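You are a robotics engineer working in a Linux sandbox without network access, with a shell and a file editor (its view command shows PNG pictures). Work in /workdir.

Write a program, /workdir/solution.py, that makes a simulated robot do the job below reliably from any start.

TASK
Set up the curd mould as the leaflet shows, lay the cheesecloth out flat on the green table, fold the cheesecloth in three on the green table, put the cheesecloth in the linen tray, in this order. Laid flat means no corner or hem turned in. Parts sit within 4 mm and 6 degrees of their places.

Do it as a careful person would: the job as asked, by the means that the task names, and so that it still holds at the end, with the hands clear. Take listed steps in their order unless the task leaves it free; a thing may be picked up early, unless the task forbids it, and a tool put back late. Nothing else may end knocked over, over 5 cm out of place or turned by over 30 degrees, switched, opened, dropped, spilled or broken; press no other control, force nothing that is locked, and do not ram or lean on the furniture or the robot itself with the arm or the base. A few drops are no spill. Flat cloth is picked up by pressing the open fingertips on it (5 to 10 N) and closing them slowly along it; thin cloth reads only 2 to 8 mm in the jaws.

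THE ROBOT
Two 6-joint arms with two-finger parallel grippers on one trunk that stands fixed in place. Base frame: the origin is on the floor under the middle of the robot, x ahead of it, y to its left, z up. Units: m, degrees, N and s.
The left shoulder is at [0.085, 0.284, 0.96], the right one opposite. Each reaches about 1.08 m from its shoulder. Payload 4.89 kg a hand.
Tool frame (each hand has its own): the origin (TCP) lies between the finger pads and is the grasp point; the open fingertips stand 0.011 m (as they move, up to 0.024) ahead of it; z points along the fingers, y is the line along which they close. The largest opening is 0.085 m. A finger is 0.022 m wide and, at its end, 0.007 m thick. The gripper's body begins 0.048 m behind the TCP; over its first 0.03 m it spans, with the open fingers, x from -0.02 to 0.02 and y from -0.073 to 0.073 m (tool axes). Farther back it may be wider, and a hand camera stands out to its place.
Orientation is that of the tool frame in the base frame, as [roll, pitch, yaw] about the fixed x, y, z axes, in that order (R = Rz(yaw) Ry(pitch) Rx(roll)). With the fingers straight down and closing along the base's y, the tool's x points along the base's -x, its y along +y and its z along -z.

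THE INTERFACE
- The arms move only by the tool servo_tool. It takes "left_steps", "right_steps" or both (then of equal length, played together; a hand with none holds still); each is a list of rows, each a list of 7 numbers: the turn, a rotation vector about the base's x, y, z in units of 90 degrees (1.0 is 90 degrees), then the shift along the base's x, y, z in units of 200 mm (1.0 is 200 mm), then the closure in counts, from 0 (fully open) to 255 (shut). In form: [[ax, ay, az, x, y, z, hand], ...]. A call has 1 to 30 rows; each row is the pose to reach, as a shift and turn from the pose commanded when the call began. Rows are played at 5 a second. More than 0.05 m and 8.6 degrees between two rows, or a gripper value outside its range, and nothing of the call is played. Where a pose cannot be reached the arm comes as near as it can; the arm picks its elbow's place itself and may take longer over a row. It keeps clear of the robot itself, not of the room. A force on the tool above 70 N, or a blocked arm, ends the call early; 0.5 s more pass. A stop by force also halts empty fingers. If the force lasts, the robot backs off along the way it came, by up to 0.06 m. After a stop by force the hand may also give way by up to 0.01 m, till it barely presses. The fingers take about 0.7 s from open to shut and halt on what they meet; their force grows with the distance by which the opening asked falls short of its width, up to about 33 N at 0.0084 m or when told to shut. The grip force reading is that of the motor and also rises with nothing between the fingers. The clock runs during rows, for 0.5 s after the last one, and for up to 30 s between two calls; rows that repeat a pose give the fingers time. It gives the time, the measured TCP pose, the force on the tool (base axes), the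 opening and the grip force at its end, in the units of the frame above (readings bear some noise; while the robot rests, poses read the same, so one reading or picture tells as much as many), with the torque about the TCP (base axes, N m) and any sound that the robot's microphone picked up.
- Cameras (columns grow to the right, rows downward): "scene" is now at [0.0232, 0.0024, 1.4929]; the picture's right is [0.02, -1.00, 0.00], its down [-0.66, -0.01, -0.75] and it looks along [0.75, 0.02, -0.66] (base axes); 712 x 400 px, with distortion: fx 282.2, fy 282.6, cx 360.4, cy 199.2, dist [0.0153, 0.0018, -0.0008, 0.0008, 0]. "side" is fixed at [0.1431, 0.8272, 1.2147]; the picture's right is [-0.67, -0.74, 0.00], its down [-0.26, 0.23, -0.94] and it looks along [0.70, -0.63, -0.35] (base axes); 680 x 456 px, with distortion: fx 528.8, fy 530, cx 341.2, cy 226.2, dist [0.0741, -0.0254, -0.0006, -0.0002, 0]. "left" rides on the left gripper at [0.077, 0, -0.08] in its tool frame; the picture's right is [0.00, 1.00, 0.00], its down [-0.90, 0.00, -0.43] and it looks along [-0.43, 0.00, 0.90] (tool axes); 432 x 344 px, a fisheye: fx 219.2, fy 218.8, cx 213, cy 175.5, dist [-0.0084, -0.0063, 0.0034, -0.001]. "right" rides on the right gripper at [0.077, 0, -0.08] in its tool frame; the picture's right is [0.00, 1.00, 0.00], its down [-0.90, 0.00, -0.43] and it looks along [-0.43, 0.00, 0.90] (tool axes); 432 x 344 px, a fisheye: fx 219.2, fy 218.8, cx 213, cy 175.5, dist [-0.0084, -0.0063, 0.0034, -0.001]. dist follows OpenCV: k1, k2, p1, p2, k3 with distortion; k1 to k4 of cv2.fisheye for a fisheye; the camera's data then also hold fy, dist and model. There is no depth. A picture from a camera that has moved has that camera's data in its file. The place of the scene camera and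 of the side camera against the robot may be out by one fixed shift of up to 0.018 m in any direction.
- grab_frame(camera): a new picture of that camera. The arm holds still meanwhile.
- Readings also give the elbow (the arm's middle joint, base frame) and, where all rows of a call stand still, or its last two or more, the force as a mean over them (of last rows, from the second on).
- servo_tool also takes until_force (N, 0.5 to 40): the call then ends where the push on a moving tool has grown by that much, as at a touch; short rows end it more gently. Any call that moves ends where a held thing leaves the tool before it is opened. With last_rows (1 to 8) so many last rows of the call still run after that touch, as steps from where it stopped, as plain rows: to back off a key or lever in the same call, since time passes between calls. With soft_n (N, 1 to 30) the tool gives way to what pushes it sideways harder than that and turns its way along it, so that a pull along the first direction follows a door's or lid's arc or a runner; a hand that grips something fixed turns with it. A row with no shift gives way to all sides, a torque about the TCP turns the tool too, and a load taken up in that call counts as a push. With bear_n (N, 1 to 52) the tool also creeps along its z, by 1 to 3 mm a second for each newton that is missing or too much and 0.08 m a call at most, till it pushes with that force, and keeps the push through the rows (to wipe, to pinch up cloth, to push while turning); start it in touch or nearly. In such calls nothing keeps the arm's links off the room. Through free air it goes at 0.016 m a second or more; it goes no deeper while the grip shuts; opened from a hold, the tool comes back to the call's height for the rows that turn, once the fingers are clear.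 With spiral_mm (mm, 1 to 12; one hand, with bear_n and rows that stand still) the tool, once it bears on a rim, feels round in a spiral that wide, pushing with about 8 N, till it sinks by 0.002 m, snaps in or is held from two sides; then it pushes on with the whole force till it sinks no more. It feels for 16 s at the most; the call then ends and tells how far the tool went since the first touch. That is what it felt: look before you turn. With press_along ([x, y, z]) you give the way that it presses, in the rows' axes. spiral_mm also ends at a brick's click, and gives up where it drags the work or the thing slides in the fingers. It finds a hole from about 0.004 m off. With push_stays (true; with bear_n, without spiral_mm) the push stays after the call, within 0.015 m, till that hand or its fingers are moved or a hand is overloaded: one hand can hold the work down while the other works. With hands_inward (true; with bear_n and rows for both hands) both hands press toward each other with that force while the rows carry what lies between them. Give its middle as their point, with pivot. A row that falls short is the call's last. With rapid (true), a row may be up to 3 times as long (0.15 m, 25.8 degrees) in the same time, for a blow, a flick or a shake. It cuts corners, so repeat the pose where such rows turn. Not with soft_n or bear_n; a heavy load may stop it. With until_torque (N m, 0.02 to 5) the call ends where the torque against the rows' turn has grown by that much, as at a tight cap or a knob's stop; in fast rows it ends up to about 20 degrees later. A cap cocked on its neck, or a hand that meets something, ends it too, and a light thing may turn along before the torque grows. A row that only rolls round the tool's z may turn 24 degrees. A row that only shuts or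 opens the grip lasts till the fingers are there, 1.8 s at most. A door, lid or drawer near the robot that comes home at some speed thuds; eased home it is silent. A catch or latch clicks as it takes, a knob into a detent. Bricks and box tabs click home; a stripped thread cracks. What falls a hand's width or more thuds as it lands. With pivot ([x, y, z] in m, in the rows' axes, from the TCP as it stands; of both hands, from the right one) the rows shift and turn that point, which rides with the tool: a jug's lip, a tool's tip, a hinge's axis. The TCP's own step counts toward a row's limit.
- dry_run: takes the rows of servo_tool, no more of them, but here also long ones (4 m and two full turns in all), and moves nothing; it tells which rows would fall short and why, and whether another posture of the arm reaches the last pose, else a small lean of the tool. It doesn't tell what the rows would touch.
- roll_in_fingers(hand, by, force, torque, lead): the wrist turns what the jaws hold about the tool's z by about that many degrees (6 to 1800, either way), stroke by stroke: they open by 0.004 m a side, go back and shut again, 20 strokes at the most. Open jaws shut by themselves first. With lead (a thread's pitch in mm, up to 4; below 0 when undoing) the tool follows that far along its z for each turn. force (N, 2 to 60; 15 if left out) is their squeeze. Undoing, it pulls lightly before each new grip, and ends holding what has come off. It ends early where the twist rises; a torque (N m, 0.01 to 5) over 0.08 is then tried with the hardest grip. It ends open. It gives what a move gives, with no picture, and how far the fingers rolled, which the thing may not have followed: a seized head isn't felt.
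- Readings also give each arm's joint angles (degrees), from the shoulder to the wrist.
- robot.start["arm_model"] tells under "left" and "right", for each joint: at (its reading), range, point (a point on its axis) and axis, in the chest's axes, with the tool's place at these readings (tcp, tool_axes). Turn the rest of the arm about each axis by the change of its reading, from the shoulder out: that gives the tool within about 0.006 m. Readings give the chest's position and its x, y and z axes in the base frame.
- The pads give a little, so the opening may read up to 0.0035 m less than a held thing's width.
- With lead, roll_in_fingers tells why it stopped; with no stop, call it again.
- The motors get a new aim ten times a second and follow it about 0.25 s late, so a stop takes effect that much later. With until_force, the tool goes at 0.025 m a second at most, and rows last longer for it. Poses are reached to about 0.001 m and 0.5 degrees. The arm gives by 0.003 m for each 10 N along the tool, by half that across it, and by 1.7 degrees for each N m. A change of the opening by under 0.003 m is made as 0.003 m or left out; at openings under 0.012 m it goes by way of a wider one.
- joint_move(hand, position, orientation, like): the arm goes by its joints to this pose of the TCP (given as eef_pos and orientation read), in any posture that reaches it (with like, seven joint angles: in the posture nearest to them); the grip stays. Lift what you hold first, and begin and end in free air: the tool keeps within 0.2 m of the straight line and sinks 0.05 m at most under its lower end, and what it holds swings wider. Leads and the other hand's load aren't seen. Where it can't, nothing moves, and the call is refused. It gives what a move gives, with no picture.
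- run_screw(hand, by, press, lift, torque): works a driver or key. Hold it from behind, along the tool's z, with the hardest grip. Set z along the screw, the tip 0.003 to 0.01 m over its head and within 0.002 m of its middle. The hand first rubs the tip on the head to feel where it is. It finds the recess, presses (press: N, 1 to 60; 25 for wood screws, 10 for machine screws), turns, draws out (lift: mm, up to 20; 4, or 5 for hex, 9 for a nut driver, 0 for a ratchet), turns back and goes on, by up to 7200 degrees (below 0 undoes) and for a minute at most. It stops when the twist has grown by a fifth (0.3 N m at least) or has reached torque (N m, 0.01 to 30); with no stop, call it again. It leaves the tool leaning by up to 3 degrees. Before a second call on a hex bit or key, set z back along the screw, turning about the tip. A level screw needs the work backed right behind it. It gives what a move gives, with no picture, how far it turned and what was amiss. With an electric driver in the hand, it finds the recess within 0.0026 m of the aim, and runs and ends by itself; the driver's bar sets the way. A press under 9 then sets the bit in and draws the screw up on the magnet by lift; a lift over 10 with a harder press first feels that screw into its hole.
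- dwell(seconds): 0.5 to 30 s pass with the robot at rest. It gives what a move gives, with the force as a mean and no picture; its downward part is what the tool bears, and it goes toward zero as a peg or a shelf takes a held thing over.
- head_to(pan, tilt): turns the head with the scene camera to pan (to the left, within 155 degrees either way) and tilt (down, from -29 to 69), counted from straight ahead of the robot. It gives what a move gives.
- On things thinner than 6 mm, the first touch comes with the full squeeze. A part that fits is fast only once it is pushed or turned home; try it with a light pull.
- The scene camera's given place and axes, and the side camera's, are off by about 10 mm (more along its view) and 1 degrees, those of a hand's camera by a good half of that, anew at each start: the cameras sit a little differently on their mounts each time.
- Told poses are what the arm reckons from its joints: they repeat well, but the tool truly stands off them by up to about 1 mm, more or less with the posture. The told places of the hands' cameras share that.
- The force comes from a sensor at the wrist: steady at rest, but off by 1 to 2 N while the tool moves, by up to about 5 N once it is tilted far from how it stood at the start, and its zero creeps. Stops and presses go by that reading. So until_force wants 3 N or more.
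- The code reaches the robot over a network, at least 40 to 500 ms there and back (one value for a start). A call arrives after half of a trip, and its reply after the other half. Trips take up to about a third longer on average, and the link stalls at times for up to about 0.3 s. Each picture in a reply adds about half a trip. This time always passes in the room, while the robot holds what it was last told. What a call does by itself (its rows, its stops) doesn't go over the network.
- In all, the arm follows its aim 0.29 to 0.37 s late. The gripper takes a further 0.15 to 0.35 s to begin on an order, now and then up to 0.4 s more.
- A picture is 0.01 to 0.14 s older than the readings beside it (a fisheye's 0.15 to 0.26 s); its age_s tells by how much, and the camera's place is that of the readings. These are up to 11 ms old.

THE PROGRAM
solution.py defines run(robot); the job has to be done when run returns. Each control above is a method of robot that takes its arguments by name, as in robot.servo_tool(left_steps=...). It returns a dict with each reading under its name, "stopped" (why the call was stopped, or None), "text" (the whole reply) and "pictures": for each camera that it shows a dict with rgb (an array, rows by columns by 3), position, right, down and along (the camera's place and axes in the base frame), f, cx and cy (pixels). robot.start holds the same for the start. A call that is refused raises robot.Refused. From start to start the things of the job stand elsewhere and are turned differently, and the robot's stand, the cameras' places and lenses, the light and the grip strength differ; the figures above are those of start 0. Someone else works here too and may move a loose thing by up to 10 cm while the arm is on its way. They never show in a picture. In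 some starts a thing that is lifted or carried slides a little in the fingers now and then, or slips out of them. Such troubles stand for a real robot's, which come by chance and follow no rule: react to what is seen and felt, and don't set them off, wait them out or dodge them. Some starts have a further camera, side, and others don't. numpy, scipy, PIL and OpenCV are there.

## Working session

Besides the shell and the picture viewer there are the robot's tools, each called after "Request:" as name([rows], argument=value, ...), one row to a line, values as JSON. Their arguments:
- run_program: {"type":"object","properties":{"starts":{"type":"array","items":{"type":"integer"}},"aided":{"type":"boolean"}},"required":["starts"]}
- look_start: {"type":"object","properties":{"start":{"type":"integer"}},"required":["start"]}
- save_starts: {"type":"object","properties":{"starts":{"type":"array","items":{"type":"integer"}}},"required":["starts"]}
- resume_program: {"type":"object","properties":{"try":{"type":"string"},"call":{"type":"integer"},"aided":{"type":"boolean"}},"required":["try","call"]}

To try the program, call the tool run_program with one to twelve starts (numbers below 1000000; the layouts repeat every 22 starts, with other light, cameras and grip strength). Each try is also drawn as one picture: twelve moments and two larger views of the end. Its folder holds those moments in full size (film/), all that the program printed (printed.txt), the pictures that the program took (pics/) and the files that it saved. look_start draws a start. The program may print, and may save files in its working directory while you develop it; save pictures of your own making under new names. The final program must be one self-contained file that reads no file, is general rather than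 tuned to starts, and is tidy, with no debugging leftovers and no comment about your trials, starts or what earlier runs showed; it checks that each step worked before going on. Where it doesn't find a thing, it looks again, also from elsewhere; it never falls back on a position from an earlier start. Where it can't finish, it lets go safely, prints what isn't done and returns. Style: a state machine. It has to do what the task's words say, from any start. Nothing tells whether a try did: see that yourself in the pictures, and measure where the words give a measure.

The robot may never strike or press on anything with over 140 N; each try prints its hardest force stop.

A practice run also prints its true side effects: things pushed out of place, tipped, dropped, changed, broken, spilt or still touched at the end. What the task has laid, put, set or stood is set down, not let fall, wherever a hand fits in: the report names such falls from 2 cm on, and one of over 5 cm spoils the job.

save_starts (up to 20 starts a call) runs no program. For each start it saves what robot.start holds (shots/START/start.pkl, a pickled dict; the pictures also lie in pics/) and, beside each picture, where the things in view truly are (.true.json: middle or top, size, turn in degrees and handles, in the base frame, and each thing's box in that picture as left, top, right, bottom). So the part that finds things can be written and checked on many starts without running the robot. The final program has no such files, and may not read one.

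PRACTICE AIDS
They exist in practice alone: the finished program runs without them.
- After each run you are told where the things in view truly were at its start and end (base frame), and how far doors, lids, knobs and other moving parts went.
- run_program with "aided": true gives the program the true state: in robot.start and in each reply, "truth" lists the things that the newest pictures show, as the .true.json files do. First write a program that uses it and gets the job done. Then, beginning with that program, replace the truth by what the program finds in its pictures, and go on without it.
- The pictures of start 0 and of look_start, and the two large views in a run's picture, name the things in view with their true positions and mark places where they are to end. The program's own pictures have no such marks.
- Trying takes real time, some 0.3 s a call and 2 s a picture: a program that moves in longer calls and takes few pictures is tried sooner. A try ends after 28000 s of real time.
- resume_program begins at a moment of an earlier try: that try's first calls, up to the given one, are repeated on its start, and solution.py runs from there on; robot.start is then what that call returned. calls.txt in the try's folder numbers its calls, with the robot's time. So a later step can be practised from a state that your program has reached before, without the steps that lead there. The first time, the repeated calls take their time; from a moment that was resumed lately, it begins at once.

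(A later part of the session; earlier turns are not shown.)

```bash
cd /workdir; cat dev/src/d1_cloth.py dev/src/e1_room.py
```

```text
# ---------------------------------------------------------------- the cloth in a picture

CLOTH = 0.316                            # the cheesecloth's side
MARGIN = (0.031, 0.049)                  # the first blue line runs this far inside a hem


class Vertex:
    """A point that juts out of the cloth's outline, with how much it looks like one of the cloth's own corners."""

    def __init__(self, xy, arms, likeness, height=0.0):
        self.xy, self.arms, self.likeness, self.height = xy, arms, likeness, height
        self.inward = unit(arms[0] + arms[1])
        self.angle = np.degrees(np.arccos(np.clip(arms[0] @ arms[1], -1, 1)))


class Sight:
    """The cloth as one view shows it, drawn on a chart at the table's level."""

    def __init__(self, view, chart, hidden):
        self.view, self.chart = view, chart
        colours, self.seen = view.sample(chart.points)
        colours = cv2.GaussianBlur(colours, (0, 0), 0.8)
        red, green, blue = np.moveaxis(colours, -1, 0)
        hue = view.not_table(colours)
        self.bare = self.seen & ((np.abs(hue) < 0.13) | (hue > 0.7)) & (blue / green < view.green[2] + 0.1)
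        pale = self.seen & ~hidden & ((blue - view.green[2] * green) / (green + 15) > 0.085) & (red < 1.2 * green)
        pale = ndimage.binary_opening(ndimage.binary_closing(pale, iterations=2), iterations=2)
        labels, count = ndimage.label(pale)
        areas = np.bincount(labels.ravel(), minlength=2)[1:] * chart.step ** 2
        self.mask = ndimage.binary_fill_holes(labels == 1 + np.argmax(areas)) if count else pale
        self.area = self.mask.sum() * chart.step ** 2
        self.blueness = (blue - red) / (blue + red)
        self.outline = np.zeros((0, 2))
        self.vertices = []
        if self.area > 0.002:
            self.blueness -= np.percentile(self.blueness[self.mask], 35)
            self.outline = self.trace()
            self.vertices = self.find_vertices()

    def trace(self):
        """The outline, a point every millimetre."""
        contours = cv2.findContours(self.mask.astype(np.uint8), cv2.RETR_EXTERNAL, cv2.CHAIN_APPROX_NONE)[0]
        points = ndimage.gaussian_filter1d(self.chart.place(max(contours, key=len)[:, 0]), 1.2, axis=0, mode='wrap')
        length = np.r_[0, np.cumsum(size(np.diff(points, axis=0)))]
        return np.stack([np.interp(np.arange(0, length[-1], 0.001), length, points[:, k]) for k in (0, 1)], -1)

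    def find_vertices(self):
        points = self.outline
        back, ahead = np.roll(points, 16, axis=0) - points, np.roll(points, -16, axis=0) - points
        sharpness = np.sum(unit(back) * unit(ahead), axis=1)
        sharpness[self.chart.read(self.mask, points + 0.006 * unit(unit(back) + unit(ahead))) < 0.5] = -1
        peaks = (sharpness == ndimage.maximum_filter1d(sharpness, 25, mode='wrap')) & (sharpness > -0.8)
        return [self.vertex(index) for index in np.flatnonzero(peaks) if self.shows(points[index])]

    def shows(self, xy):
        return self.chart.read(self.seen, xy + 0.015 * heading(np.arange(0, 360, 45))).min() > 0.5

    def raised(self, xy, heights):
        """Where what shows at xy on the chart truly is, if it stands so high over the table."""
        return xy + np.outer(heights, self.view.place[:2] - xy) / (self.view.place[2] - self.chart.z)

    def vertex(self, index):
        tip, arms, middles, bends = self.outline[index], [], [], []
        for way in (-1, 1):
            side = self.outline.take(index + way * np.arange(5, 27), axis=0, mode='wrap')
            arm = np.linalg.svd(side - side.mean(axis=0))[2][0]
            arms.append(arm * np.sign(arm @ (side.mean(axis=0) - tip)))
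            middles.append(side.mean(axis=0))
            bends.append(np.std(side @ left_of(arm)))
        vertex = Vertex(tip, arms, 0.0)
        if 60 < vertex.angle < 120:
            reach = np.linalg.solve(np.transpose([arms[0], -arms[1]]), middles[1] - middles[0])
            meet = middles[0] + reach[0] * arms[0]
            shape = (np.exp(-((vertex.angle - 90) / 20) ** 2) * np.exp(-(max(bends) / 0.0014) ** 2)
                     * np.exp(-(max(size(meet - tip) - 0.0035, 0) / 0.003) ** 2))
            lines = [self.line_inside(meet, a, b) for a, b in (arms, arms[::-1])]
            vertex = Vertex(meet if size(meet - tip) < 0.007 else tip, arms,
                            shape * self.plain(meet, arms) * (0.15 + 0.3 * sum(lines) + 0.25 * min(lines)))
        return vertex

    def line_inside(self, tip, hem, across):
        """How clearly (0 to 1) a blue line runs beside a hem at the cloth's margin."""
        depths = np.arange(0.022, 0.058, 0.001)
        places = tip + depths[:, None, None] * across + np.arange(0.005, 0.026, 0.002)[None, :, None] * hem
        profile = np.mean((self.chart.read(self.blueness, places) * self.chart.read(self.mask, places)), axis=1)
        ridge = profile[7:-7] - np.maximum(profile[:-14], profile[14:])
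        return float(np.clip(ridge[(depths[7:-7] > MARGIN[0]) & (depths[7:-7] < MARGIN[1])].max() / 0.05, 0, 1))

    def plain(self, tip, arms):
        """How free of blue (0 to 1) the square between a corner and its first lines is."""
        steps = np.arange(0.004, 0.027, 0.002)
        places = tip + steps[:, None, None] * arms[0] + steps[None, :, None] * arms[1]
        return float(np.clip(1.5 - np.percentile(self.chart.read(self.blueness, places), 93) / 0.04, 0, 1))


class Cloth:
    """The cloth as several views show it together: its footprint, and its vertices with their heights."""

    def __init__(self, sights):
        self.sights, self.chart = sights, sights[0].chart
        shown, denied = (np.any(layers, axis=0) for layers in
                         zip(*((sight.mask, sight.bare & ~sight.mask) for sight in sights)))
        self.mask = shown & ~denied
        self.area = self.mask.sum() * self.chart.step ** 2
        self.share = self.area / CLOTH ** 2
        self.found = self.area > 0.002
        if self.found:
            self.points = self.chart.xy[self.mask]
            self.middle = self.points.mean(axis=0)
            self.box = cv2.boxPoints(cv2.minAreaRect(self.points.astype(np.float32))).astype(float)
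            self.sides = size(self.box - np.roll(self.box, 1, axis=0))[:2]
            self.vertices = self.merge_vertices()

    def merge_vertices(self):
        heights = np.arange(0, 0.05, 0.002)
        left = sorted(((vertex, sight, sight.raised(vertex.xy, heights)) for sight in self.sights
                       for vertex in sight.vertices), key=lambda entry: (-round(entry[0].likeness, 1), entry[0].angle))
        merged = []
        while left:
            vertex, sight, ray = left.pop(0)
            misses = np.array([np.min([size(entry[2] - ray) for entry in left if entry[1] is other]
                                      + [np.full(len(heights), 0.008)], axis=0) for other in self.sights])
            k = np.argmin(misses.sum(axis=0) + 0.04 * heights)
            same = [(vertex, sight, ray)] + [entry for entry in left if size(entry[2][k] - ray[k]) < 0.008]
            left = [entry for entry in left if size(entry[2][k] - ray[k]) >= 0.008]
            best = sorted([entry[0].likeness for entry in same] + [0.0])[-2:]
            if all(size(ray[k] - other.xy) > 0.015 for other in merged):
                merged.append(Vertex(np.mean([entry[2][k] for entry in same], axis=0), vertex.arms, np.mean(best), heights[k]))
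        return merged

    def corners(self):
        """Its outermost points toward the corners of the box round it, in their order."""
        depths = self.points @ unit(unit(self.box - np.roll(self.box, 1, 0)) + unit(self.box - np.roll(self.box, -1, 0))).T
        tips = [self.points[depth > depth.max() - 0.003].mean(axis=0) for depth in depths.T]
        return [Vertex(tip, [unit(tips[i - 1] - tip), unit(tips[i - 3] - tip)],
                       max([vertex.likeness for vertex in self.vertices if size(vertex.xy - tip) < 0.012], default=0.0))
                for i, tip in enumerate(tips)]

    def hem(self, far):
        """The two corners of its near or far side, by the hand on whose side they lie."""
        corners = sorted(self.corners(), key=lambda corner: corner.xy[0], reverse=far)[:2]
        return dict(zip(HANDS, sorted(corners, key=lambda corner: -corner.xy[1])))

    def frame(self):
        """The middle of the box round it, the box's axis that points most ahead, and its length and width."""
        sides = sorted(self.box[1:3] - self.box[:2], key=lambda side: -abs(unit(side)[0]))
        return self.box.mean(axis=0), unit(sides[0]) * np.sign(sides[0][0]), *size(np.array(sides))

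    def is_sheet(self, share):
        """Whether it is four-sided and shows at least this share of its square."""
        return self.share > share and self.area > 0.72 * self.sides.prod()

    def lies_flat(self):
        """Whether it covers its whole square, out to four pointed corners."""
        places = np.array([corner.xy for corner in self.corners()])
        rings = self.chart.read(self.mask, places[:, None] + 0.035 * heading(np.arange(0, 360, 3)))
        return (self.share > 0.95 and 360 * rings.mean(axis=1).max() < 128
                and size(places - np.roll(places, 1, axis=0)).min() > CLOTH - 0.024
                and size(places - np.roll(places, 2, axis=0)).min() > 1.414 * CLOTH - 0.027)

    def lies_folded(self):
        """Whether it is a tidy strip, a third as wide as it is long."""
        return (abs(self.sides.min() - CLOTH / 3) < 0.025 and abs(self.sides.max() - CLOTH) < 0.03
                and self.area > 0.8 * self.sides.prod())

# ---------------------------------------------------------------- the table and what stands on it

USUAL_LEVEL = 0.74                       # only to aim the first look; the table's height is then felt
LOOKOUTS = {'left': [(0.80, 0.30), (0.72, 0.42), (0.76, 0.10), (0.86, 0.40)],
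            'right': [(0.80, -0.27), (0.74, -0.45), (0.74, -0.05), (0.84, -0.35)]}
TOPS = {'board': 0.026, 'mould': 0.058, 'follower': 0.045, 'tray': 0.03}
TRAY_INSIDE, TRAY_FLOOR = np.array([0.192, 0.097]), 0.006     # half its inner length and width; its floor's height
WATCHER = {'board': 'left', 'mould': 'left', 'follower': 'left', 'tray': 'right'}


class Missing(Exception):
    """Something can't be found or reached."""


class Room:
    """What is known of the table and the things on it, and the looks that find them."""

    def __init__(self, arms):
        self.arms = arms
        self.level = USUAL_LEVEL
        self.mounts = {hand: np.zeros(6) for hand in HANDS}
        self.things = {}
        self.leaflet = []
        self.edge = self.end = None      # x of the table's near edge, y of its left end

    def view(self, hand):
        return View(self.arms.picture(hand), self.mounts[hand])

    def hover(self, hand, xy, height, yaw=0.0):
        """A pose with open fingers over a place, leaning as far as reach and the wall at the table's end ask."""
        lean = 0.0 if self.end is None else np.clip(200 * (xy[1] - self.end + 0.17), 0, 30)
        pose = reaching(hand, Pose([*xy, self.level + height], yaw, (0, lean)))
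        if pose is None:
            raise Missing('a place is out of reach')
        return pose

    def rest(self, hand):
        return Pose([0.56, 0.4 * SIDE[hand], self.level + 0.28])

    def route(self, poses, height=0.14):
        """The legs to poses by way of free air: straight, or along x and y in turn where the arms would meet."""
        starts, ends = ({hand: pose.at_height(max(pose.tip[2], self.level + height)) for hand, pose in both.items()}
                        for both in ({hand: self.arms.pose(hand) for hand in poses}, poses))
        if len(poses) == 1:
            return [starts, ends, poses]
        bends = [{hand: pose.but(tip=np.where(kept, starts[hand].tip, pose.tip)) for hand, pose in ends.items()}
                 for kept in ([0, 0, 0], [0, 1, 0], [1, 0, 0])]
        return max(([starts, bend, ends, poses] for bend in bends), key=lambda legs: min(gap_along(legs), 0.02))

    def travel(self, poses, height=0.14):
        self.arms.go(*self.route(poses, height))

    def feel_level(self):
        """Touch a bare spot of the table to learn its height."""
        self.travel({hand: self.hover(hand, LOOKOUTS[hand][0], 0.31) for hand in HANDS})
        chart = Chart(0.5, 0.9, -0.6, 0.1, self.level, 0.005)
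        bare = ndimage.distance_transform_edt(np.pad(ndimage.binary_closing(
            colour_layers(self.view('right'), chart)[0], iterations=2), 1))[1:-1, 1:-1] * chart.step
        if bare.max() < 0.05:
            raise Missing('no bare spot on the table')
        above = self.hover('right', chart.xy[np.unravel_index(np.argmax(bare), bare.shape)], 0.07).but(opening=SHUT)
        self.travel({'right': above})
        if not self.arms.go({'right': above.shifted(z=-0.14), 'step': 0.005}, until_force=4):
            raise Missing('the table')
        self.arms.stay(['right'], 3, bear_n=4, press_along=[0, 0, -1])
        self.level = self.arms.pose('right').tip[2]
        self.arms.go({'right': above})

    def calibrate(self, kind):
        """Find a thing from above, then learn the camera's place on the hand by looking at it from three sides."""
        hand = WATCHER[kind]
        height, ahead = (0.12, 0.025) if kind == 'board' else (0.24, 0.0)
        for lookout in LOOKOUTS[hand]:
            self.travel({hand: self.hover(hand, lookout, 0.31)})
            pictures = [self.arms.picture(hand)]
            for guess in guesses(kind, View(pictures[0]), self.level, count=1):
                for yaw in (-85, 0, 85):
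                    self.travel({hand: self.hover(hand, guess.xy + ahead * heading(yaw), height, yaw)}, height)
                    pictures.append(self.arms.picture(hand))
                thing, error = fit_outline(guess, pictures, np.zeros(6), calibrate=True)
                if thing.seen > 0.45:
                    self.things[kind], self.mounts[hand] = thing, error
                    return View(pictures[0], error)
        raise Missing('the ' + kind)

    def measure_table(self, view):
        """The table's near edge and left end, and where the leaflet stands."""
        chart = Chart(0.4, 1.15, view.place[1] - 0.45, view.place[1] + 0.6, self.level, 0.003)
        table, _, white, _ = colour_layers(view, chart)
        table = ndimage.binary_opening(table, iterations=2)
        self.edge = float(np.median(chart.xy[np.argmax(table, axis=0), 0, 0][table.any(axis=0)]))
        self.end = float(np.percentile(chart.xy[table][:, 1], 99.8))
        for mould in guesses('mould', view, self.level):
            white &= ~self.covered(view, chart, [mould], 0.012)
        labels = ndimage.label(ndimage.binary_opening(white, iterations=1))[0]
        for label in range(1, labels.max() + 1):
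            points = chart.xy[labels == label]
            front = np.percentile(points[:, 0], 1)
            foot = points[points[:, 0] < front + 0.025, 1]
            if np.ptp(foot) > 0.12 and front > self.things['board'].xy[0] and foot.max() > self.things['board'].xy[1]:
                self.leaflet += [Solid([front + 0.1 + back, foot.min() + 0.25], self.level + top, (0.1, 0.25))
                                 for back, top in ((0.0, 0.09), (0.03, 0.18), (0.06, 0.27))]

    def covered(self, view, chart, things, margin):
        """The part of a chart that things hide from a view."""
        hidden = np.zeros(chart.xy.shape[:2], np.uint8)
        for thing in things:
            flat = view.on_level(thing.placed(SHAPES[thing.kind]), chart.z)[:, :2]
            cv2.fillConvexPoly(hidden, cv2.convexHull(np.int32((flat - chart.origin)[:, ::-1] / chart.step)), 1)
        return ndimage.distance_transform_edt(1 - hidden) * chart.step < margin if things else hidden > 0

    def refit(self, thing, picture, play=STANDING):
        return fit_outline(thing, [picture], self.mounts[WATCHER[thing.kind]], play)[0]

    def find(self, kind):
        """Look for a thing on the table: where it was, then from the lookouts, and last from close above it."""
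        hand = WATCHER[kind]
        height, ahead = (0.26, 0.0) if kind == 'tray' else (0.13, 0.035)
        lookouts = list(LOOKOUTS[hand])
        thing = self.things.pop(kind, None)
        for _ in range(8):
            if thing is None and not lookouts:
                break
            self.travel({hand: self.hover(hand, lookouts.pop(0), 0.31) if thing is None
                         else self.hover(hand, thing.xy + [ahead, 0], height)}, 0.13)
            was, thing = thing, spot(kind, self.arms.picture(hand), self.mounts[hand], self.level)
            if was is not None and thing is not None and size(thing.xy - was.xy) < 0.03:
                self.things[kind] = thing
                return thing
        raise Missing('the ' + kind)

    def solids(self, without=()):
        """What the hands have to keep off."""
        solids = list(self.leaflet)
        for kind, thing in self.things.items():
            if kind in without:
                continue
            top, half = thing.foot[2] + TOPS[kind], SHAPES[kind][:, :2].max(axis=0)
            if kind == 'follower':
                solids += [Solid(thing.xy, top, radius=0.013), Solid(thing.xy, thing.foot[2] + 0.013, radius=half[0])]
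            elif kind == 'tray':
                solids += [Solid(thing.placed([*(side * way * (half + TRAY_INSIDE) / 2), 0])[:2], top,
                                 np.where(way, (half - TRAY_INSIDE) / 2, half), thing.yaw)
                           for way in np.eye(2) for side in (-1, 1)]
            else:
                solids.append(Solid(thing.xy, top, radius=half[0]) if kind == 'mould' else Solid(thing.xy, top, half, thing.yaw))
        return solids

    def inside_tray(self, xy):
        """How far places lie within the tray's rim."""
        tray = self.things['tray']
        return -Solid(tray.xy, 0.0, TRAY_INSIDE, tray.yaw).beside(xy)

    def floor(self, xy):
        return self.level + TRAY_FLOOR * (self.inside_tray(xy) > 0)

    def on_free_table(self, cloth):
        """Whether the cloth stays behind the table's edge and off the things on it."""
        return (cloth.points[:, 0].min() > self.edge + 0.008 and self.inside_tray(cloth.middle) < 0
                and min(solid.beside(cloth.points).min() for solid in self.solids()) > 0)

    def allows(self, hand, pose, without=()):
        return pose is not None and within_reach(hand, pose) and room_for(pose, self.solids(without), self.level) > 0.004

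    def toward(self, hand, start, aim):
        """The pose farthest along the way from start to aim that things leave room for."""
        way = [start.toward(aim, share) for share in np.linspace(0, 1, 21)[1:]]
        return [start, *itertools.takewhile(lambda pose: room_for(pose, self.solids(), self.level) > 0.002, way)][-1]

    def lane(self):
        """The y of the right and left bounds of the free stretch of table between the tray and the board."""
        tray, board = (self.things[kind].placed(SHAPES[kind])[:, 1] for kind in ('tray', 'board'))
        return tray.max(), board.min()

    def sight(self, hand, chart):
        view = self.view(hand)
        hidden = self.covered(view, chart, [self.things[kind] for kind in ('mould',) if kind in self.things], 0.006)
        for solid in self.leaflet[:1]:
            hidden |= solid.beside(chart.xy) < 0.012
        hidden |= (chart.xy[..., 0] < self.edge - 0.002) | (chart.xy[..., 1] < self.things['tray'].xy[1] - 0.14)
        return Sight(view, chart, hidden)

    def look_from(self, stations, y, z):
        """The cloth as the hands see it from stations (a place for each hand, and a height), charted round y."""
        chart = Chart(self.edge - 0.03, self.edge + 0.55, y - 0.36, y + 0.36, z + 0.001, 0.00125)
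        sights = []
        for places, height in stations:
            self.travel({hand: self.hover(hand, xy, height) for hand, xy in places.items()})
            sights += [self.sight(hand, chart) for hand in places]
        return Cloth(sights)

    def look_along(self, y):
        """Look at the table with both hands, from its far and from its near part."""
        return self.look_from([({hand: [self.edge + ahead, y + 0.11 * SIDE[hand]] for hand in HANDS}, height)
                               for ahead, height in ((0.31, 0.17), (0.13, 0.17), (0.2, 0.29))], y, self.level)

    def look_in_tray(self):
        self.travel({'left': self.rest('left')})
        tray = self.things['tray']
        return self.look_from([({'right': tray.xy + offset}, height) for offset, height in
                               (([0.1, 0.04], 0.18), ([-0.08, -0.04], 0.18), ([0, 0], 0.29))],
                              tray.xy[1], self.level + TRAY_FLOOR)

    def look_at_cloth(self):
        """Look for the cloth in the lane, then in the tray, then round the board."""
        for look in (lambda: self.look_along(np.mean(self.lane())), self.look_in_tray,
                     lambda: self.look_along(self.lane()[1])):
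            if (cloth := look()).found:
                return cloth
        raise Missing('the cheesecloth')

    def still_there(self, kind, picture):
        thing = self.things[kind]
        again = self.refit(thing, picture)
        return again.seen > 0.35 and size(again.xy - thing.xy) < 0.008
```

```bash
cd /workdir; cat dev/src/g1_handler.py
```

```text
# ---------------------------------------------------------------- handling the cloth

class Pinch:
    """A hand's pose on the cloth, the way from its outer to its inner finger, and the vertex that it takes."""

    def __init__(self, pose, inward, vertex=None):
        self.pose, self.inward, self.vertex = pose, inward, vertex


class Handler:
    """Pinches the cloth up from the table and lays it down again."""

    OPENING, INSET = 0.062, 0.03
    CARRY, DEPTH, TILT, LOOSE = 0.16, 0.06, 4, 0.028
    LAYS = {        # the fingertips' way, as distance behind the table's edge and height, when both hands lay the cloth
        'away': [(-0.04, 0.38), (-0.04, 0.14), (0.02, 0.036), (0.16, 0.03), (0.3, 0.02), (0.32, 0.008)],
        'near': [(0.4, 0.35), (0.31, 0.27), (0.22, 0.19), (0.13, 0.1), (0.07, 0.03), (0.045, 0.008)],
        'over': [(0.43, 0.34), (0.41, 0.25), (0.35, 0.19), (0.22, 0.11), (0.06, 0.04), (-0.005, 0.02), (-0.012, 0.004)],
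    }

    def __init__(self, room):
        self.room, self.arms = room, room.arms
        self.random = np.random.default_rng(0)

    def holds(self, hand):
        return self.arms.openings[hand] < 0 and self.arms.width(hand) > 0.001

    def pinches(self, hand, vertex):
        """The ways in which a hand can take a vertex: closing toward it, or askew where things are in the way."""
        for skew in (0, -40, 40):
            inward = heading(bearing(vertex.inward) + skew)
            middle = vertex.xy + self.INSET * unit(inward + 0.5 * vertex.inward)
            for yaw in sorted((wrap(bearing(inward) + turn) for turn in (-90, 90)), key=abs):
                pose = Pose([*middle, self.room.floor(middle)], yaw, opening=self.OPENING)
                ends = [reaching(hand, pose.shifted(shift * inward), level=True) for shift in (0, self.OPENING / 2)]
                if None not in ends and (middle - self.OPENING / 2 * inward)[0] > self.room.edge:
                    pose = pose.but(lean=max((end.lean for end in ends), key=size))
                    if self.room.allows(hand, pose):
                        yield Pinch(pose, inward, vertex)

    def pinch(self, pinches, keep_inner=True):
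        """Press the open fingertips on the cloth and close them slowly. Returns the hands that hold cloth."""
        poses = {hand: pinch.pose for hand, pinch in pinches.items()}
        self.room.travel({hand: pose.shifted(z=0.07) for hand, pose in poses.items()})
        self.arms.go({**{hand: pose.shifted(z=0.012) for hand, pose in poses.items()}, 'step': 0.02})
        for _ in range(3):
            self.arms.stay(poses, 5, **PRESS)
            if all(self.arms.force(hand)[2] > 3.5 for hand in poses):
                break
        shifts = {hand: pinch.inward * pinch.pose.opening / 2 * keep_inner for hand, pinch in pinches.items()}
        self.arms.go({**{hand: self.arms.pose(hand).shifted(shifts[hand]).but(opening=SHUT) for hand in poses}, 'rows': 8},
                     {'rows': 2}, **PRESS)
        self.arms.go({**{hand: self.arms.pose(hand).shifted(z=0.025) for hand in poses}, 'step': 0.008})
        return [hand for hand in poses if self.holds(hand)]

    def let_go(self, hands, outward=None):
        """Open the fingers, moving them outward meanwhile so that the inner one stays, and rise."""
        opened = {}
        for hand in hands:
            now = self.arms.pose(hand)
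            wide = now.shifted(0.025 * outward[hand] if outward else (0, 0)).but(opening=0.055)
            opened[hand] = self.room.toward(hand, now.but(opening=0.018), wide)
        self.arms.go({**opened, 'rows': 4}, {'rows': 2}, {**{hand: pose.shifted(z=0.09) for hand, pose in opened.items()}, 'step': 0.03})

    # -- one hand

    def plan_trail(self, cloth):
        """The vertex to hang the cloth by: a corner if one shows, else a point that juts out far."""
        def merit(vertex):
            return vertex.likeness + size(vertex.xy - cloth.middle) - 3 * vertex.height + self.random.uniform(0, 0.1)

        spare = [Vertex(cloth.middle + 0.03 * heading(way), [-heading(way)] * 2, 0.0) for way in (180, 135, 225, 90)]
        for vertex in sorted(cloth.vertices, key=merit, reverse=True) + spare:
            for hand in sorted(HANDS, key=lambda hand: size(vertex.xy - shoulder(hand)[:2])):
                for pinch in self.pinches(hand, vertex):
                    return {hand: pinch}
        raise Missing('a way to reach the cheesecloth')

    def trail(self, hand):
        """Let the cloth hang out from one hand, and lay it down the lane from far to near."""
        room, now = self.room, self.arms.pose(hand)
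        middle, side = np.mean(room.lane()), SIDE[hand]
        yaw = float(np.clip(now.yaw, -90, 90))
        high = room.level + 0.46
        near = Pose([room.edge + 0.05, middle - 0.05 * side, room.level + 0.01], yaw, opening=SHUT)
        far = next(pose for ahead in np.arange(0.44, 0.1, -0.02)
                   if (pose := reaching(hand, Pose([room.edge + ahead, middle + 0.06 * side, high], yaw, opening=SHUT))))
        near = reaching(hand, near)
        rise = [reaching(hand, now.but(lean=(0, 0)).at_height(z)) for z in np.linspace(now.tip[2], high, 4)[1:]]
        self.arms.go(*({hand: pose} for pose in rise if pose), {hand: far}, {'rows': 3})
        way = [reaching(hand, far.toward(near, share).but(lean=(0, 0))) for share in np.linspace(0, 1, 7)[1:]]
        self.arms.go(*({hand: pose, 'step': 0.03} for pose in way))
        self.let_go([hand], {hand: np.array([-0.5, 0])})

    # -- two hands

    def laying(self, hand, x, half_span, height, yaw):
        tip = [self.room.edge + x, np.mean(self.room.lane()) + SIDE[hand] * half_span, self.room.level + height]
        return reaching(hand, Pose(tip, yaw, opening=SHUT))

    def plan_pair(self, vertices, overhang=False):
        """How both hands take these vertices and lay the cloth so that the corners needn't be twisted.
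        Returns the pinches, the yaws for laying and the name of the lay; or None."""
        turn = wrap(90 - bearing(vertices['left'].xy - vertices['right'].xy))
        if abs(turn) > 115:
            return None
        turned = {hand: bearing(vertex.inward) + turn for hand, vertex in vertices.items()}
        lay = 'away' if sum(heading(way)[0] for way in turned.values()) < 0.3 else 'over' if overhang else 'near'
        options = {}
        for hand, vertex in vertices.items():
            natural = -SIDE[hand] * (135 if lay == 'away' else 45)
            twist = turn + wrap(natural - turned[hand])
            options[hand] = [(pinch, pinch.pose.yaw + twist) for pinch in self.pinches(hand, vertex) if all(
                self.room.allows(hand, self.laying(hand, x, 0.13, height, pinch.pose.yaw + twist))
                for x, height in self.LAYS[lay])]
        for (left, left_yaw), (right, right_yaw) in itertools.product(options['left'], options['right']):
            pinches, yaws = {'left': left, 'right': right}, {'left': left_yaw, 'right': right_yaw}
            shut = kept_apart({hand: pinch.pose.shifted(self.OPENING / 2 * pinch.inward) for hand, pinch in pinches.items()}, True)
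            if shut is None or None in self.lifting(shut, yaws):
                continue
            poses = {hand: pinch.pose.but(lean=shut[hand].lean) for hand, pinch in pinches.items()}
            if all(self.room.allows(*entry) for entry in poses.items()) and gap_along(self.room.route(poses)) > 0.012:
                return {hand: Pinch(poses[hand], pinch.inward, pinch.vertex) for hand, pinch in pinches.items()}, yaws, lay
        return None

    def lifting(self, poses, yaws):
        """The way from where both hands hold the cloth to where it hangs between them over the lane."""
        left, right = poses['left'].tip, poses['right'].tip
        start = np.r_[(left + right) / 2, bearing(left - right), size(left - right) / 2]
        end = np.r_[self.room.edge + 0.17, np.mean(self.room.lane()), self.room.level + 0.38, 90, min(start[4], 0.12)]
        end[3] = start[3] + wrap(end[3] - start[3])
        way = []
        for rise, share in ((0.3, 0), (0.5, 0.15), (0.7, 0.35), (0.9, 0.6), (1, 0.8), (1, 1)):
            x, y, z, angle, half = start + (end - start) * [share, share, rise, share, share]
            upright = {hand: Pose([*([x, y] + SIDE[hand] * half * heading(angle)), z],
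                                  pose.yaw + (yaws[hand] - pose.yaw) * share, opening=SHUT) for hand, pose in poses.items()}
            way.append(kept_apart({hand: reaching(hand, pose) or pose for hand, pose in upright.items()}))
        return way

    def plan_spread(self, cloth, far_first):
        """The pair of vertices most likely to be the two ends of a hem, and its plan; or None.
        A sheet is taken by a side; its near side is laid over the table's edge, where its corners hang out."""
        ranked = []
        if cloth.is_sheet(0.66):
            for far in (far_first, not far_first):
                ends = cloth.hem(far)
                if size(ends['left'].xy - ends['right'].xy) > 0.2 and (plan := self.plan_pair(ends, overhang=True)):
                    return plan
        if cloth.is_sheet(0.5):
            corners = cloth.corners()
            for ends in zip(corners, corners[1:] + corners[:1]):
                left, right = sorted(ends, key=lambda corner: -corner.xy[1])
                ranked.append((1 + size(left.xy - right.xy) + 0.1 * (left.likeness + right.likeness)
                               + self.random.uniform(0, 0.03), left, right))
        for left, right in itertools.permutations(cloth.vertices, 2):
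            span = size(left.xy - right.xy)
            if 0.14 < span < CLOTH + 0.012 and max(left.likeness, right.likeness) > 0.25:
                line = unit(right.xy - left.xy)
                facing = max(arm @ line for arm in left.arms) + max(-arm @ line for arm in right.arms)
                merit = (left.likeness + 0.1) * (right.likeness + 0.1) * (0.2 + span) * (2.2 + facing)
                outward = left_of(line) @ (left.inward + right.inward) < 0.3
                ranked.append((merit * (1.0 if outward else 0.7) * self.random.uniform(0.85, 1), left, right))
        for _, left, right in sorted(ranked, key=lambda entry: -entry[0])[:12]:
            if plan := self.plan_pair({'left': left, 'right': right}):
                return plan
        return None

    def spread(self, yaws, lay):
        """Lift the cloth with both hands, draw it taut and lay it along the lane. Returns whether it was laid."""
        self.arms.go(*filter(None, self.lifting({hand: self.arms.pose(hand) for hand in HANDS}, yaws)), {'rows': 2})
        if not all(map(self.holds, HANDS)):
            return False
        apart = {hand: self.laying(hand, 0.17, 0.165, 0.38, yaws[hand]) for hand in HANDS}
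        self.arms.go({**apart, 'step': 0.004}, until_force=3)
        if not all(map(self.holds, HANDS)):
            return False
        half = min((self.arms.pose('left').tip - self.arms.pose('right').tip)[1], np.ptp(self.room.lane()) - 0.06) / 2 - 0.002
        legs = [{hand: self.laying(hand, x, half, height, yaws[hand]) for hand in HANDS} for x, height in self.LAYS[lay]]
        self.arms.go(*legs[:2], *({**leg, 'step': 0.03} for leg in legs[2:-1]), {**legs[-1], 'step': 0.01})
        self.let_go(HANDS, {hand: heading(SIDE[hand] * (45 if lay == 'away' else 135)) for hand in HANDS})
        return True

    def slide(self, cloth):
        """Press lightly within its far corners and draw the sheet to the middle of the lane, square to the table."""
        room = self.room
        middle, along, length, _ = cloth.frame()
        starts, aims = {}, {}
        for hand, corner in cloth.hem(far=True).items():
            spot = corner.xy + 0.064 * corner.inward
            ahead, aside = (spot - middle) @ along - length / 2, (spot - middle) @ left_of(along)
            starts[hand], aims[hand] = (reaching(hand, Pose([*xy, room.level], opening=0.04), level=True) for xy in
                                        (spot, [room.edge + CLOTH + 0.03 + ahead, np.mean(room.lane()) + aside]))
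        if not all(room.allows(hand, poses[hand]) for hand in HANDS for poses in (starts, aims)) or gap_between(starts) < 0.012:
            return
        room.travel({hand: pose.shifted(z=0.05) for hand, pose in starts.items()})
        self.arms.go({hand: pose.shifted(z=0.006) for hand, pose in starts.items()})
        self.arms.stay(HANDS, 5, **STROKE)
        self.arms.go({**{hand: aims[hand].at_height(self.arms.pose(hand).tip[2]) for hand in HANDS}, 'step': 0.012}, **STROKE)
        self.arms.go({hand: self.arms.pose(hand).shifted(z=0.06) for hand in HANDS})

    def give_up(self):
        """Lay down whatever cloth the hands still hold."""
        holding = [hand for hand in HANDS if self.holds(hand)]
        if holding:
            self.drop_to_one(holding[0])

    def drop_to_one(self, keep):
        """Go on with one hand: the other lets go, and the cloth is trailed down."""
        other = OTHER[keep]
        now = self.arms.pose(other).but(opening=OPEN)
        self.arms.go({other: now, 'rows': 3}, {other: now.shifted(z=0.06)})
        self.room.travel({other: self.room.rest(other)})
        self.trail(keep)

    # -- folding

    def fold(self, cloth):
        """Pinch up a ridge along the third line and carry it over toward the hem on the tray's side.
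        The cloth under it doubles back, and lies in three layers. Returns whether both hands had the ridge."""
        hems = [cloth.hem(far) for far in (False, True)]
        along = unit(sum(corner.xy for corner in hems[1].values()) - sum(corner.xy for corner in hems[0].values()))
        ways = [unit(hem['right'].xy - hem['left'].xy) for hem in hems]
        spots = [hem['right'].xy - way * CLOTH * 2 / 3 + along * inset for hem, way, inset in zip(hems, ways, (0.02, -0.02))]
        plans = []
        for hands in (HANDS, HANDS[::-1]):
            arc = [{hand: reaching(hand, Pose([*(spot + way * self.CARRY / 2 * (1 - np.cos(a)) + along * slack * (a > 0)),
                                               self.room.level + (0.065 * np.sin(a) + 0.004 + 0.012 * a / np.pi) * (a > 0)],
                                              bearing(way) + 90, opening=SHUT), level=a == 0)
                    for hand, spot, way, slack in zip(hands, spots, ways, (0.002, -0.002))} for a in np.linspace(0, np.pi, 13)]
            if all(None not in poses.values() for poses in arc) and None not in (arc := [kept_apart(poses) for poses in arc]):
                plans.append(arc)
        if not plans:
            raise Missing('a way to fold the cheesecloth')
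        arc = min(plans, key=lambda arc: max(size(pose.lean) for poses in arc for pose in poses.values()))
        held = self.pinch({hand: Pinch(pose.but(opening=0.067), ways[0]) for hand, pose in arc[0].items()}, keep_inner=False)
        if len(held) == 2:
            self.arms.go(*arc[2:])
        self.let_go(HANDS)
        return len(held) == 2

    def take_strip(self, cloth):
        """Pinch the folded strip's left edge near both ends. Returns whether both hands hold it."""
        middle, along, length, width = cloth.frame()
        inward = -left_of(along)
        edge = middle + inward * ((self.DEPTH - 0.012) / 2 - width / 2)
        poses = {hand: reaching(hand, Pose([*(edge - SIDE[hand] * (length / 2 - 0.022) * along), self.room.level],
                                           bearing(along), self.TILT * inward, self.DEPTH + 0.012), level=True) for hand in HANDS}
        if None in poses.values() or not (poses := kept_apart(poses)):
            raise Missing('a way to take the folded cheesecloth')
        return len(self.pinch({hand: Pinch(pose, inward) for hand, pose in poses.items()})) == 2

    def over_tray(self, span, aside, height):
        """Both hands over the tray, so far to the left of its middle, with the fingers leaning right; or None."""
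        tray = self.room.things['tray']
        along = heading(wrap(tray.yaw, 180))
        middle = tray.xy + aside * left_of(along) - 0.01 * along
        poses = {hand: reaching(hand, Pose([*(middle - SIDE[hand] * span / 2 * along), self.room.floor(middle) + height],
                                           bearing(along), -30 * left_of(along), SHUT)) for hand in HANDS}
        if all(self.room.allows(hand, pose) and size(pose.lean) < 57 for hand, pose in poses.items()):
            return kept_apart(poses)
        return None

    def lay_in_tray(self):
        """Carry the strip over the rim and lay it down from right to left, so that its lower edge trails."""
        span = size(self.arms.pose('left').tip - self.arms.pose('right').tip) - 0.001
        for first in np.arange(-0.055, 0.04, 0.005):
            last = min(first + 0.105, 0.068)
            way = [self.over_tray(span, first + share * (last - first), height)
                   for share, height in ((0, 0.135), (0, 0.105), (0.55, 0.068), (1, max(0.018, last - 0.04)))]
            if None not in way:
                break
        else:
            raise Missing('a way to reach the tray')
        self.arms.go({**{hand: self.arms.pose(hand).at_height(self.room.level + 0.15) for hand in HANDS}, 'step': 0.025},
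                     {**way[0], 'step': 0.03}, {'rows': 2}, *({**poses, 'step': 0.012} for poses in way[1:]))
        opened = {hand: pose.but(tip=pose.tip - pose.turn.apply([0, self.LOOSE / 2, 0]), opening=self.LOOSE) for hand, pose in way[-1].items()}
        drawn = {hand: pose.but(tip=pose.tip - 0.04 * pose.along) for hand, pose in opened.items()}
        self.arms.go({**opened, 'rows': 4}, {'rows': 2}, {**drawn, 'step': 0.01},
                     {hand: pose.shifted(z=0.08) for hand, pose in drawn.items()})
```

```bash
cd /workdir; cat dev/src/h1_job.py dev/src/f1_parts.py
```

```text
# ---------------------------------------------------------------- the job

class Job:
    """The state machine. Each state is a method that returns the next state's name."""

    VISITS = {'survey': 3, 'check_mould': 24, 'check_cloth': 50, 'recover': 15}
    STEPS = ['the curd mould set up', 'the cheesecloth laid flat', 'the cheesecloth folded in three',
             'the cheesecloth in the tray']

    def __init__(self, robot):
        self.arms = Arms(robot)
        self.room = Room(self.arms)
        self.fitter, self.handler = Fitter(self.room), Handler(self.room)
        self.done = 0                    # how many of the steps hold
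        self.cloth = self.plan = None
        self.shares, self.moves = [], []     # how open the cloth lay at each look, and what was done to it

    def survey(self):
        starts = {hand: self.arms.pose(hand) for hand in HANDS}
        self.arms.go({hand: pose.shifted([0, np.clip(pose.tip[1], -0.42, 0.42) - pose.tip[1]]) for hand, pose in starts.items()})
        self.room.feel_level()
        self.room.calibrate('tray')
        self.room.travel({'right': self.room.rest('right')})
        self.room.measure_table(self.room.calibrate('board'))
        self.room.find('follower')
        return 'check_mould'

    def check_mould(self):
        picture, mould = self.fitter.look_at_seat()
        if mould is None or size(mould.xy - self.room.things['board'].xy) > 0.0035:
            self.plan = mould or self.room.find('mould')
            return 'fit_part'
        if not self.fitter.covered(picture, mould):
            self.plan = self.room.find('follower')
            return 'fit_part'
        self.done = 1
        return 'check_cloth'

    def fit_part(self):
        if self.fitter.take(self.plan):
            self.fitter.set_into(self.plan.kind)
        return 'check_mould'

    def check_cloth(self):
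        self.done = 1
        self.cloth = cloth = self.room.look_at_cloth()
        if self.room.on_free_table(cloth):
            if cloth.lies_flat():
                self.done = 2
                return 'fold'
        elif cloth.is_sheet(0.55) and self.moves[-1:] != ['slide']:
            return 'slide'
        self.shares.append(cloth.share)
        lays = [move for move in self.moves if move != 'slide']
        stuck = len(self.shares) > 3 and max(self.shares[-3:]) < min(self.shares[-4] + 0.05, 0.8)
        self.plan = None if stuck else self.handler.plan_spread(cloth, far_first=lays[-2:] == ['over', 'over'])
        return 'spread' if self.plan else 'trail'

    def trail(self):
        self.shares.clear()
        self.moves.append('trail')
        pinches = self.handler.plan_trail(self.cloth)
        hand, = pinches
        self.room.travel({OTHER[hand]: self.room.rest(OTHER[hand])})
        if self.handler.pinch(pinches):
            self.handler.trail(hand)
        else:
            self.handler.let_go([hand])
        return 'check_cloth'

    def spread(self):
        pinches, yaws, lay = self.plan
        self.moves.append(lay)
        if len(self.handler.pinch(pinches)) < 2:
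            self.handler.let_go(HANDS)
        elif not self.handler.spread(yaws, lay):
            self.handler.give_up()
        return 'check_cloth'

    def slide(self):
        self.moves.append('slide')
        self.handler.slide(self.cloth)
        return 'check_cloth'

    def fold(self):
        self.shares.clear()
        self.moves.append('fold')
        return 'check_fold' if self.handler.fold(self.cloth) else 'check_cloth'

    def check_fold(self):
        self.cloth = self.room.look_at_cloth()
        if not self.cloth.lies_folded():
            return 'check_cloth'
        self.done = 3
        return 'stow'

    def stow(self):
        if not self.room.still_there('tray', self.cloth.sights[-1].view.picture):
            self.room.travel({'left': self.room.rest('left')})
            self.room.find('tray')
        if not self.handler.take_strip(self.cloth):
            self.handler.let_go(HANDS)
            return 'check_fold'
        self.handler.lay_in_tray()
        return 'check_tray'

    def check_tray(self):
        self.cloth = self.room.look_in_tray()
        if not (self.cloth.found and self.cloth.lies_folded() and self.room.inside_tray(self.cloth.points).min() > -0.002):
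            return 'check_cloth'
        self.done = 4
        return 'finish'

    def recover(self):
        """After a stop, a slip or a vain search: set down what the hands hold and look at everything anew."""
        if self.done:
            self.handler.give_up()
        elif isinstance(self.plan, Thing):
            self.fitter.put_down(self.plan.kind)
        self.room.travel({hand: self.room.rest(hand) for hand in HANDS})
        return 'check_mould' if self.room.edge else 'survey'

    def finish(self):
        self.room.travel({hand: self.room.rest(hand) for hand in HANDS})
        for step in self.STEPS[self.done:]:
            print('Not done:', step)

    def run(self, state='survey'):
        visits = collections.Counter()
        while state:
            visits[state] += 1
            if visits[state] > self.VISITS.get(state, 99):
                state = 'finish'
            try:
                state = getattr(self, state)()
            except (Blocked, Missing, self.arms.robot.Refused) as trouble:
                print(f'Trouble in {state}: {trouble}')
                state = None if state == 'finish' else 'recover'


def run(robot):
    Job(robot).run()

# ---------------------------------------------------------------- setting up the mould

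class Fitter:
    """Takes a part of the curd mould with the left hand and sets it into the part below it."""

    SEATS = {'mould': ('board', 0.018), 'follower': ('mould', 0.0375)}     # the part below, the seat's height in it
    SLACK = {'mould': 0.0045, 'follower': 0.011}                           # how far above its seat it may stop
    WIDTHS = {'mould': (0.003, 0.012), 'follower': (0.017, 0.032)}         # what the jaws read when they hold it

    def __init__(self, room):
        self.room, self.arms = room, room.arms

    def holds(self, kind):
        low, high = self.WIDTHS[kind]
        return low < self.arms.width('left') < high

    def grips(self, thing):
        """Ways to take it, the best first: the mould by its wall, the follower by its knob."""
        for turn in (0, -30, 30, -60, 60, -90, 90, -120, 120, 180):
            if thing.kind == 'mould':
                out = heading(turn - 90)
                yield Pose(thing.placed([0, 0, 0.041]) + np.r_[0.041 * out, 0], wrap(turn, 180),
                           np.degrees(-thing.up[:2]) - 7.5 * out, 0.034)
            elif abs(turn) <= 90:
                yield Pose(thing.placed([0, 0, 0.018]), turn, np.degrees(-thing.up[:2]), 0.055)

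    def take(self, thing):
        """Grip it and lift it a little. Returns whether it is in the hand."""
        grip = next((grip for grip in self.grips(thing) if self.room.allows('left', grip, [thing.kind])), None)
        if grip is None:
            raise Missing('a way to grip the ' + thing.kind)
        above = grip.shifted(z=0.04)
        self.room.travel({'left': above.but(opening=OPEN)}, 0.13)
        again = self.room.refit(thing, self.arms.picture('left'))
        if again.seen < 0.4 or size(again.xy - thing.xy) > 0.005:
            return False
        self.arms.go({'left': above, 'rows': 2})
        if not self.arms.go({'left': grip, 'step': 0.005}, until_force=5):
            self.arms.go({'left': grip.but(opening=SHUT), 'rows': 3}, {'rows': 2})
            if self.holds(thing.kind):
                self.in_hand = grip, thing
                self.arms.go({'left': grip.but(opening=SHUT).shifted(z=0.012), 'step': 0.006})
                if self.holds(thing.kind):
                    return True
        self.release(grip.opening)
        return False

    def held(self):
        """Where the part in the hand is now."""
        (then, thing), now = self.in_hand, self.arms.pose('left')
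        turn = now.turn * then.turn.inv()
        return Thing(thing.kind, now.tcp + turn.apply(thing.foot - then.tcp), turn * thing.turn)

    def pose_for(self, foot):
        """The hand's pose that holds the part upright with its foot there."""
        thing, now = self.held(), self.arms.pose('left')
        turn = Rot.from_rotvec(np.cross(thing.up, [0, 0, 1]))
        return Pose.of(foot + turn.apply(now.tcp - thing.foot), turn * now.turn, SHUT, now.yaw)

    def carry(self, base):
        """Bring the part low over what lies on the way, till it hangs just over its base."""
        thing = self.held()
        solids = self.room.solids([thing.kind])[len(self.room.leaflet):]
        way = np.linspace(thing.xy, base.xy, max(2, int(size(base.xy - thing.xy) / 0.01)))
        heights = np.max([np.where(solid.beside(way) < 0.06, solid.top, self.room.level) for solid in solids], axis=0)
        heights = ndimage.maximum_filter1d(heights, 3) + 0.011
        legs = [{'left': self.pose_for(np.r_[way[i], z]), 'step': 0.025}
                for i in range(len(way) - 1) if i == 0 or heights[i] != heights[i + 1]
                for z in (heights[i], heights[i + 1])]
        self.arms.go(*legs, {'left': self.pose_for(np.r_[base.xy, heights[-1]]), 'step': 0.025})

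    def set_into(self, kind):
        """With the part in the hand: line it up over its base by sight, lower it till it stands, and let go."""
        base_kind, seat = self.SEATS[kind]
        for _ in range(6):
            base = self.room.things[base_kind]
            self.carry(base)
            if not self.holds(kind):
                break
            picture = self.arms.picture('left')
            if kind == 'mould' and (thing := self.room.refit(self.held(), picture, LOOSE)).seen > 0.65:
                self.in_hand = self.arms.pose('left'), thing
            again = self.room.refit(base, picture)
            if again.seen < 0.2 or size(again.xy - base.xy) > 0.005:
                break
            if size(self.held().xy - base.xy) > 0.004:
                continue
            over = self.pose_for(np.r_[base.xy, base.foot[2] + TOPS[base_kind] + 0.005])
            self.arms.go({'left': over})
            self.arms.go({'left': self.pose_for(base.foot + [0, 0, seat - 0.008]), 'step': 0.003}, until_force=4)
            if self.holds(kind) and self.held().foot[2] < base.foot[2] + seat + self.SLACK[kind]:
                self.room.things[kind] = self.held()
                self.release()
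                return True
        self.put_down(kind)
        return False

    def put_down(self, kind):
        """Stand what the hand may still hold on the table, where it was taken from."""
        if self.holds(kind):
            home = self.room.things[kind]
            self.carry(home)
            self.arms.go({'left': self.pose_for(home.foot - [0, 0, 0.01]), 'step': 0.004}, until_force=4)
        self.release()

    def release(self, opening=None):
        now = self.arms.pose('left')
        now = now.but(opening=opening or max(self.arms.width('left'), 0.008) + 0.022)
        self.arms.go({'left': now, 'rows': 3}, {'rows': 2}, {'left': now.shifted(z=0.06), 'step': 0.02})

    def look_at_seat(self):
        """Look at the board from above. Returns the picture, and the mould if it is on the board, else None."""
        board = self.room.things['board']
        for _ in range(3):
            self.room.travel({'left': self.room.hover('left', board.xy + [0.04, 0], 0.16)}, 0.13)
            picture = self.arms.picture('left')
            again = self.room.refit(board, picture)
            if again.seen > 0.3 and size(again.xy - board.xy) < 0.005:
                break
            board = self.room.find('board')
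        else:
            raise Missing('the board')
        mould = self.room.refit(Thing('mould', again.foot + [0, 0, self.SEATS['mould'][1]]), picture)
        self.room.things['board'] = again
        if mould.seen < 0.55:
            return picture, None
        self.room.things['mould'] = mould
        return picture, mould

    def covered(self, picture, mould):
        """Whether the follower lies within the mould: wood all round inside the rim, and the rim all white."""
        view = View(picture, self.room.mounts['left'])
        inside, rim = (view.not_table(view.sample(mould.placed(circle(*ring))[None])[0]) for ring in ((0.028, 0.05), (0.0445, 0.058)))
        return np.mean(inside > 0.55) > 0.9 and np.mean(rim < 0.55) > 0.9
```

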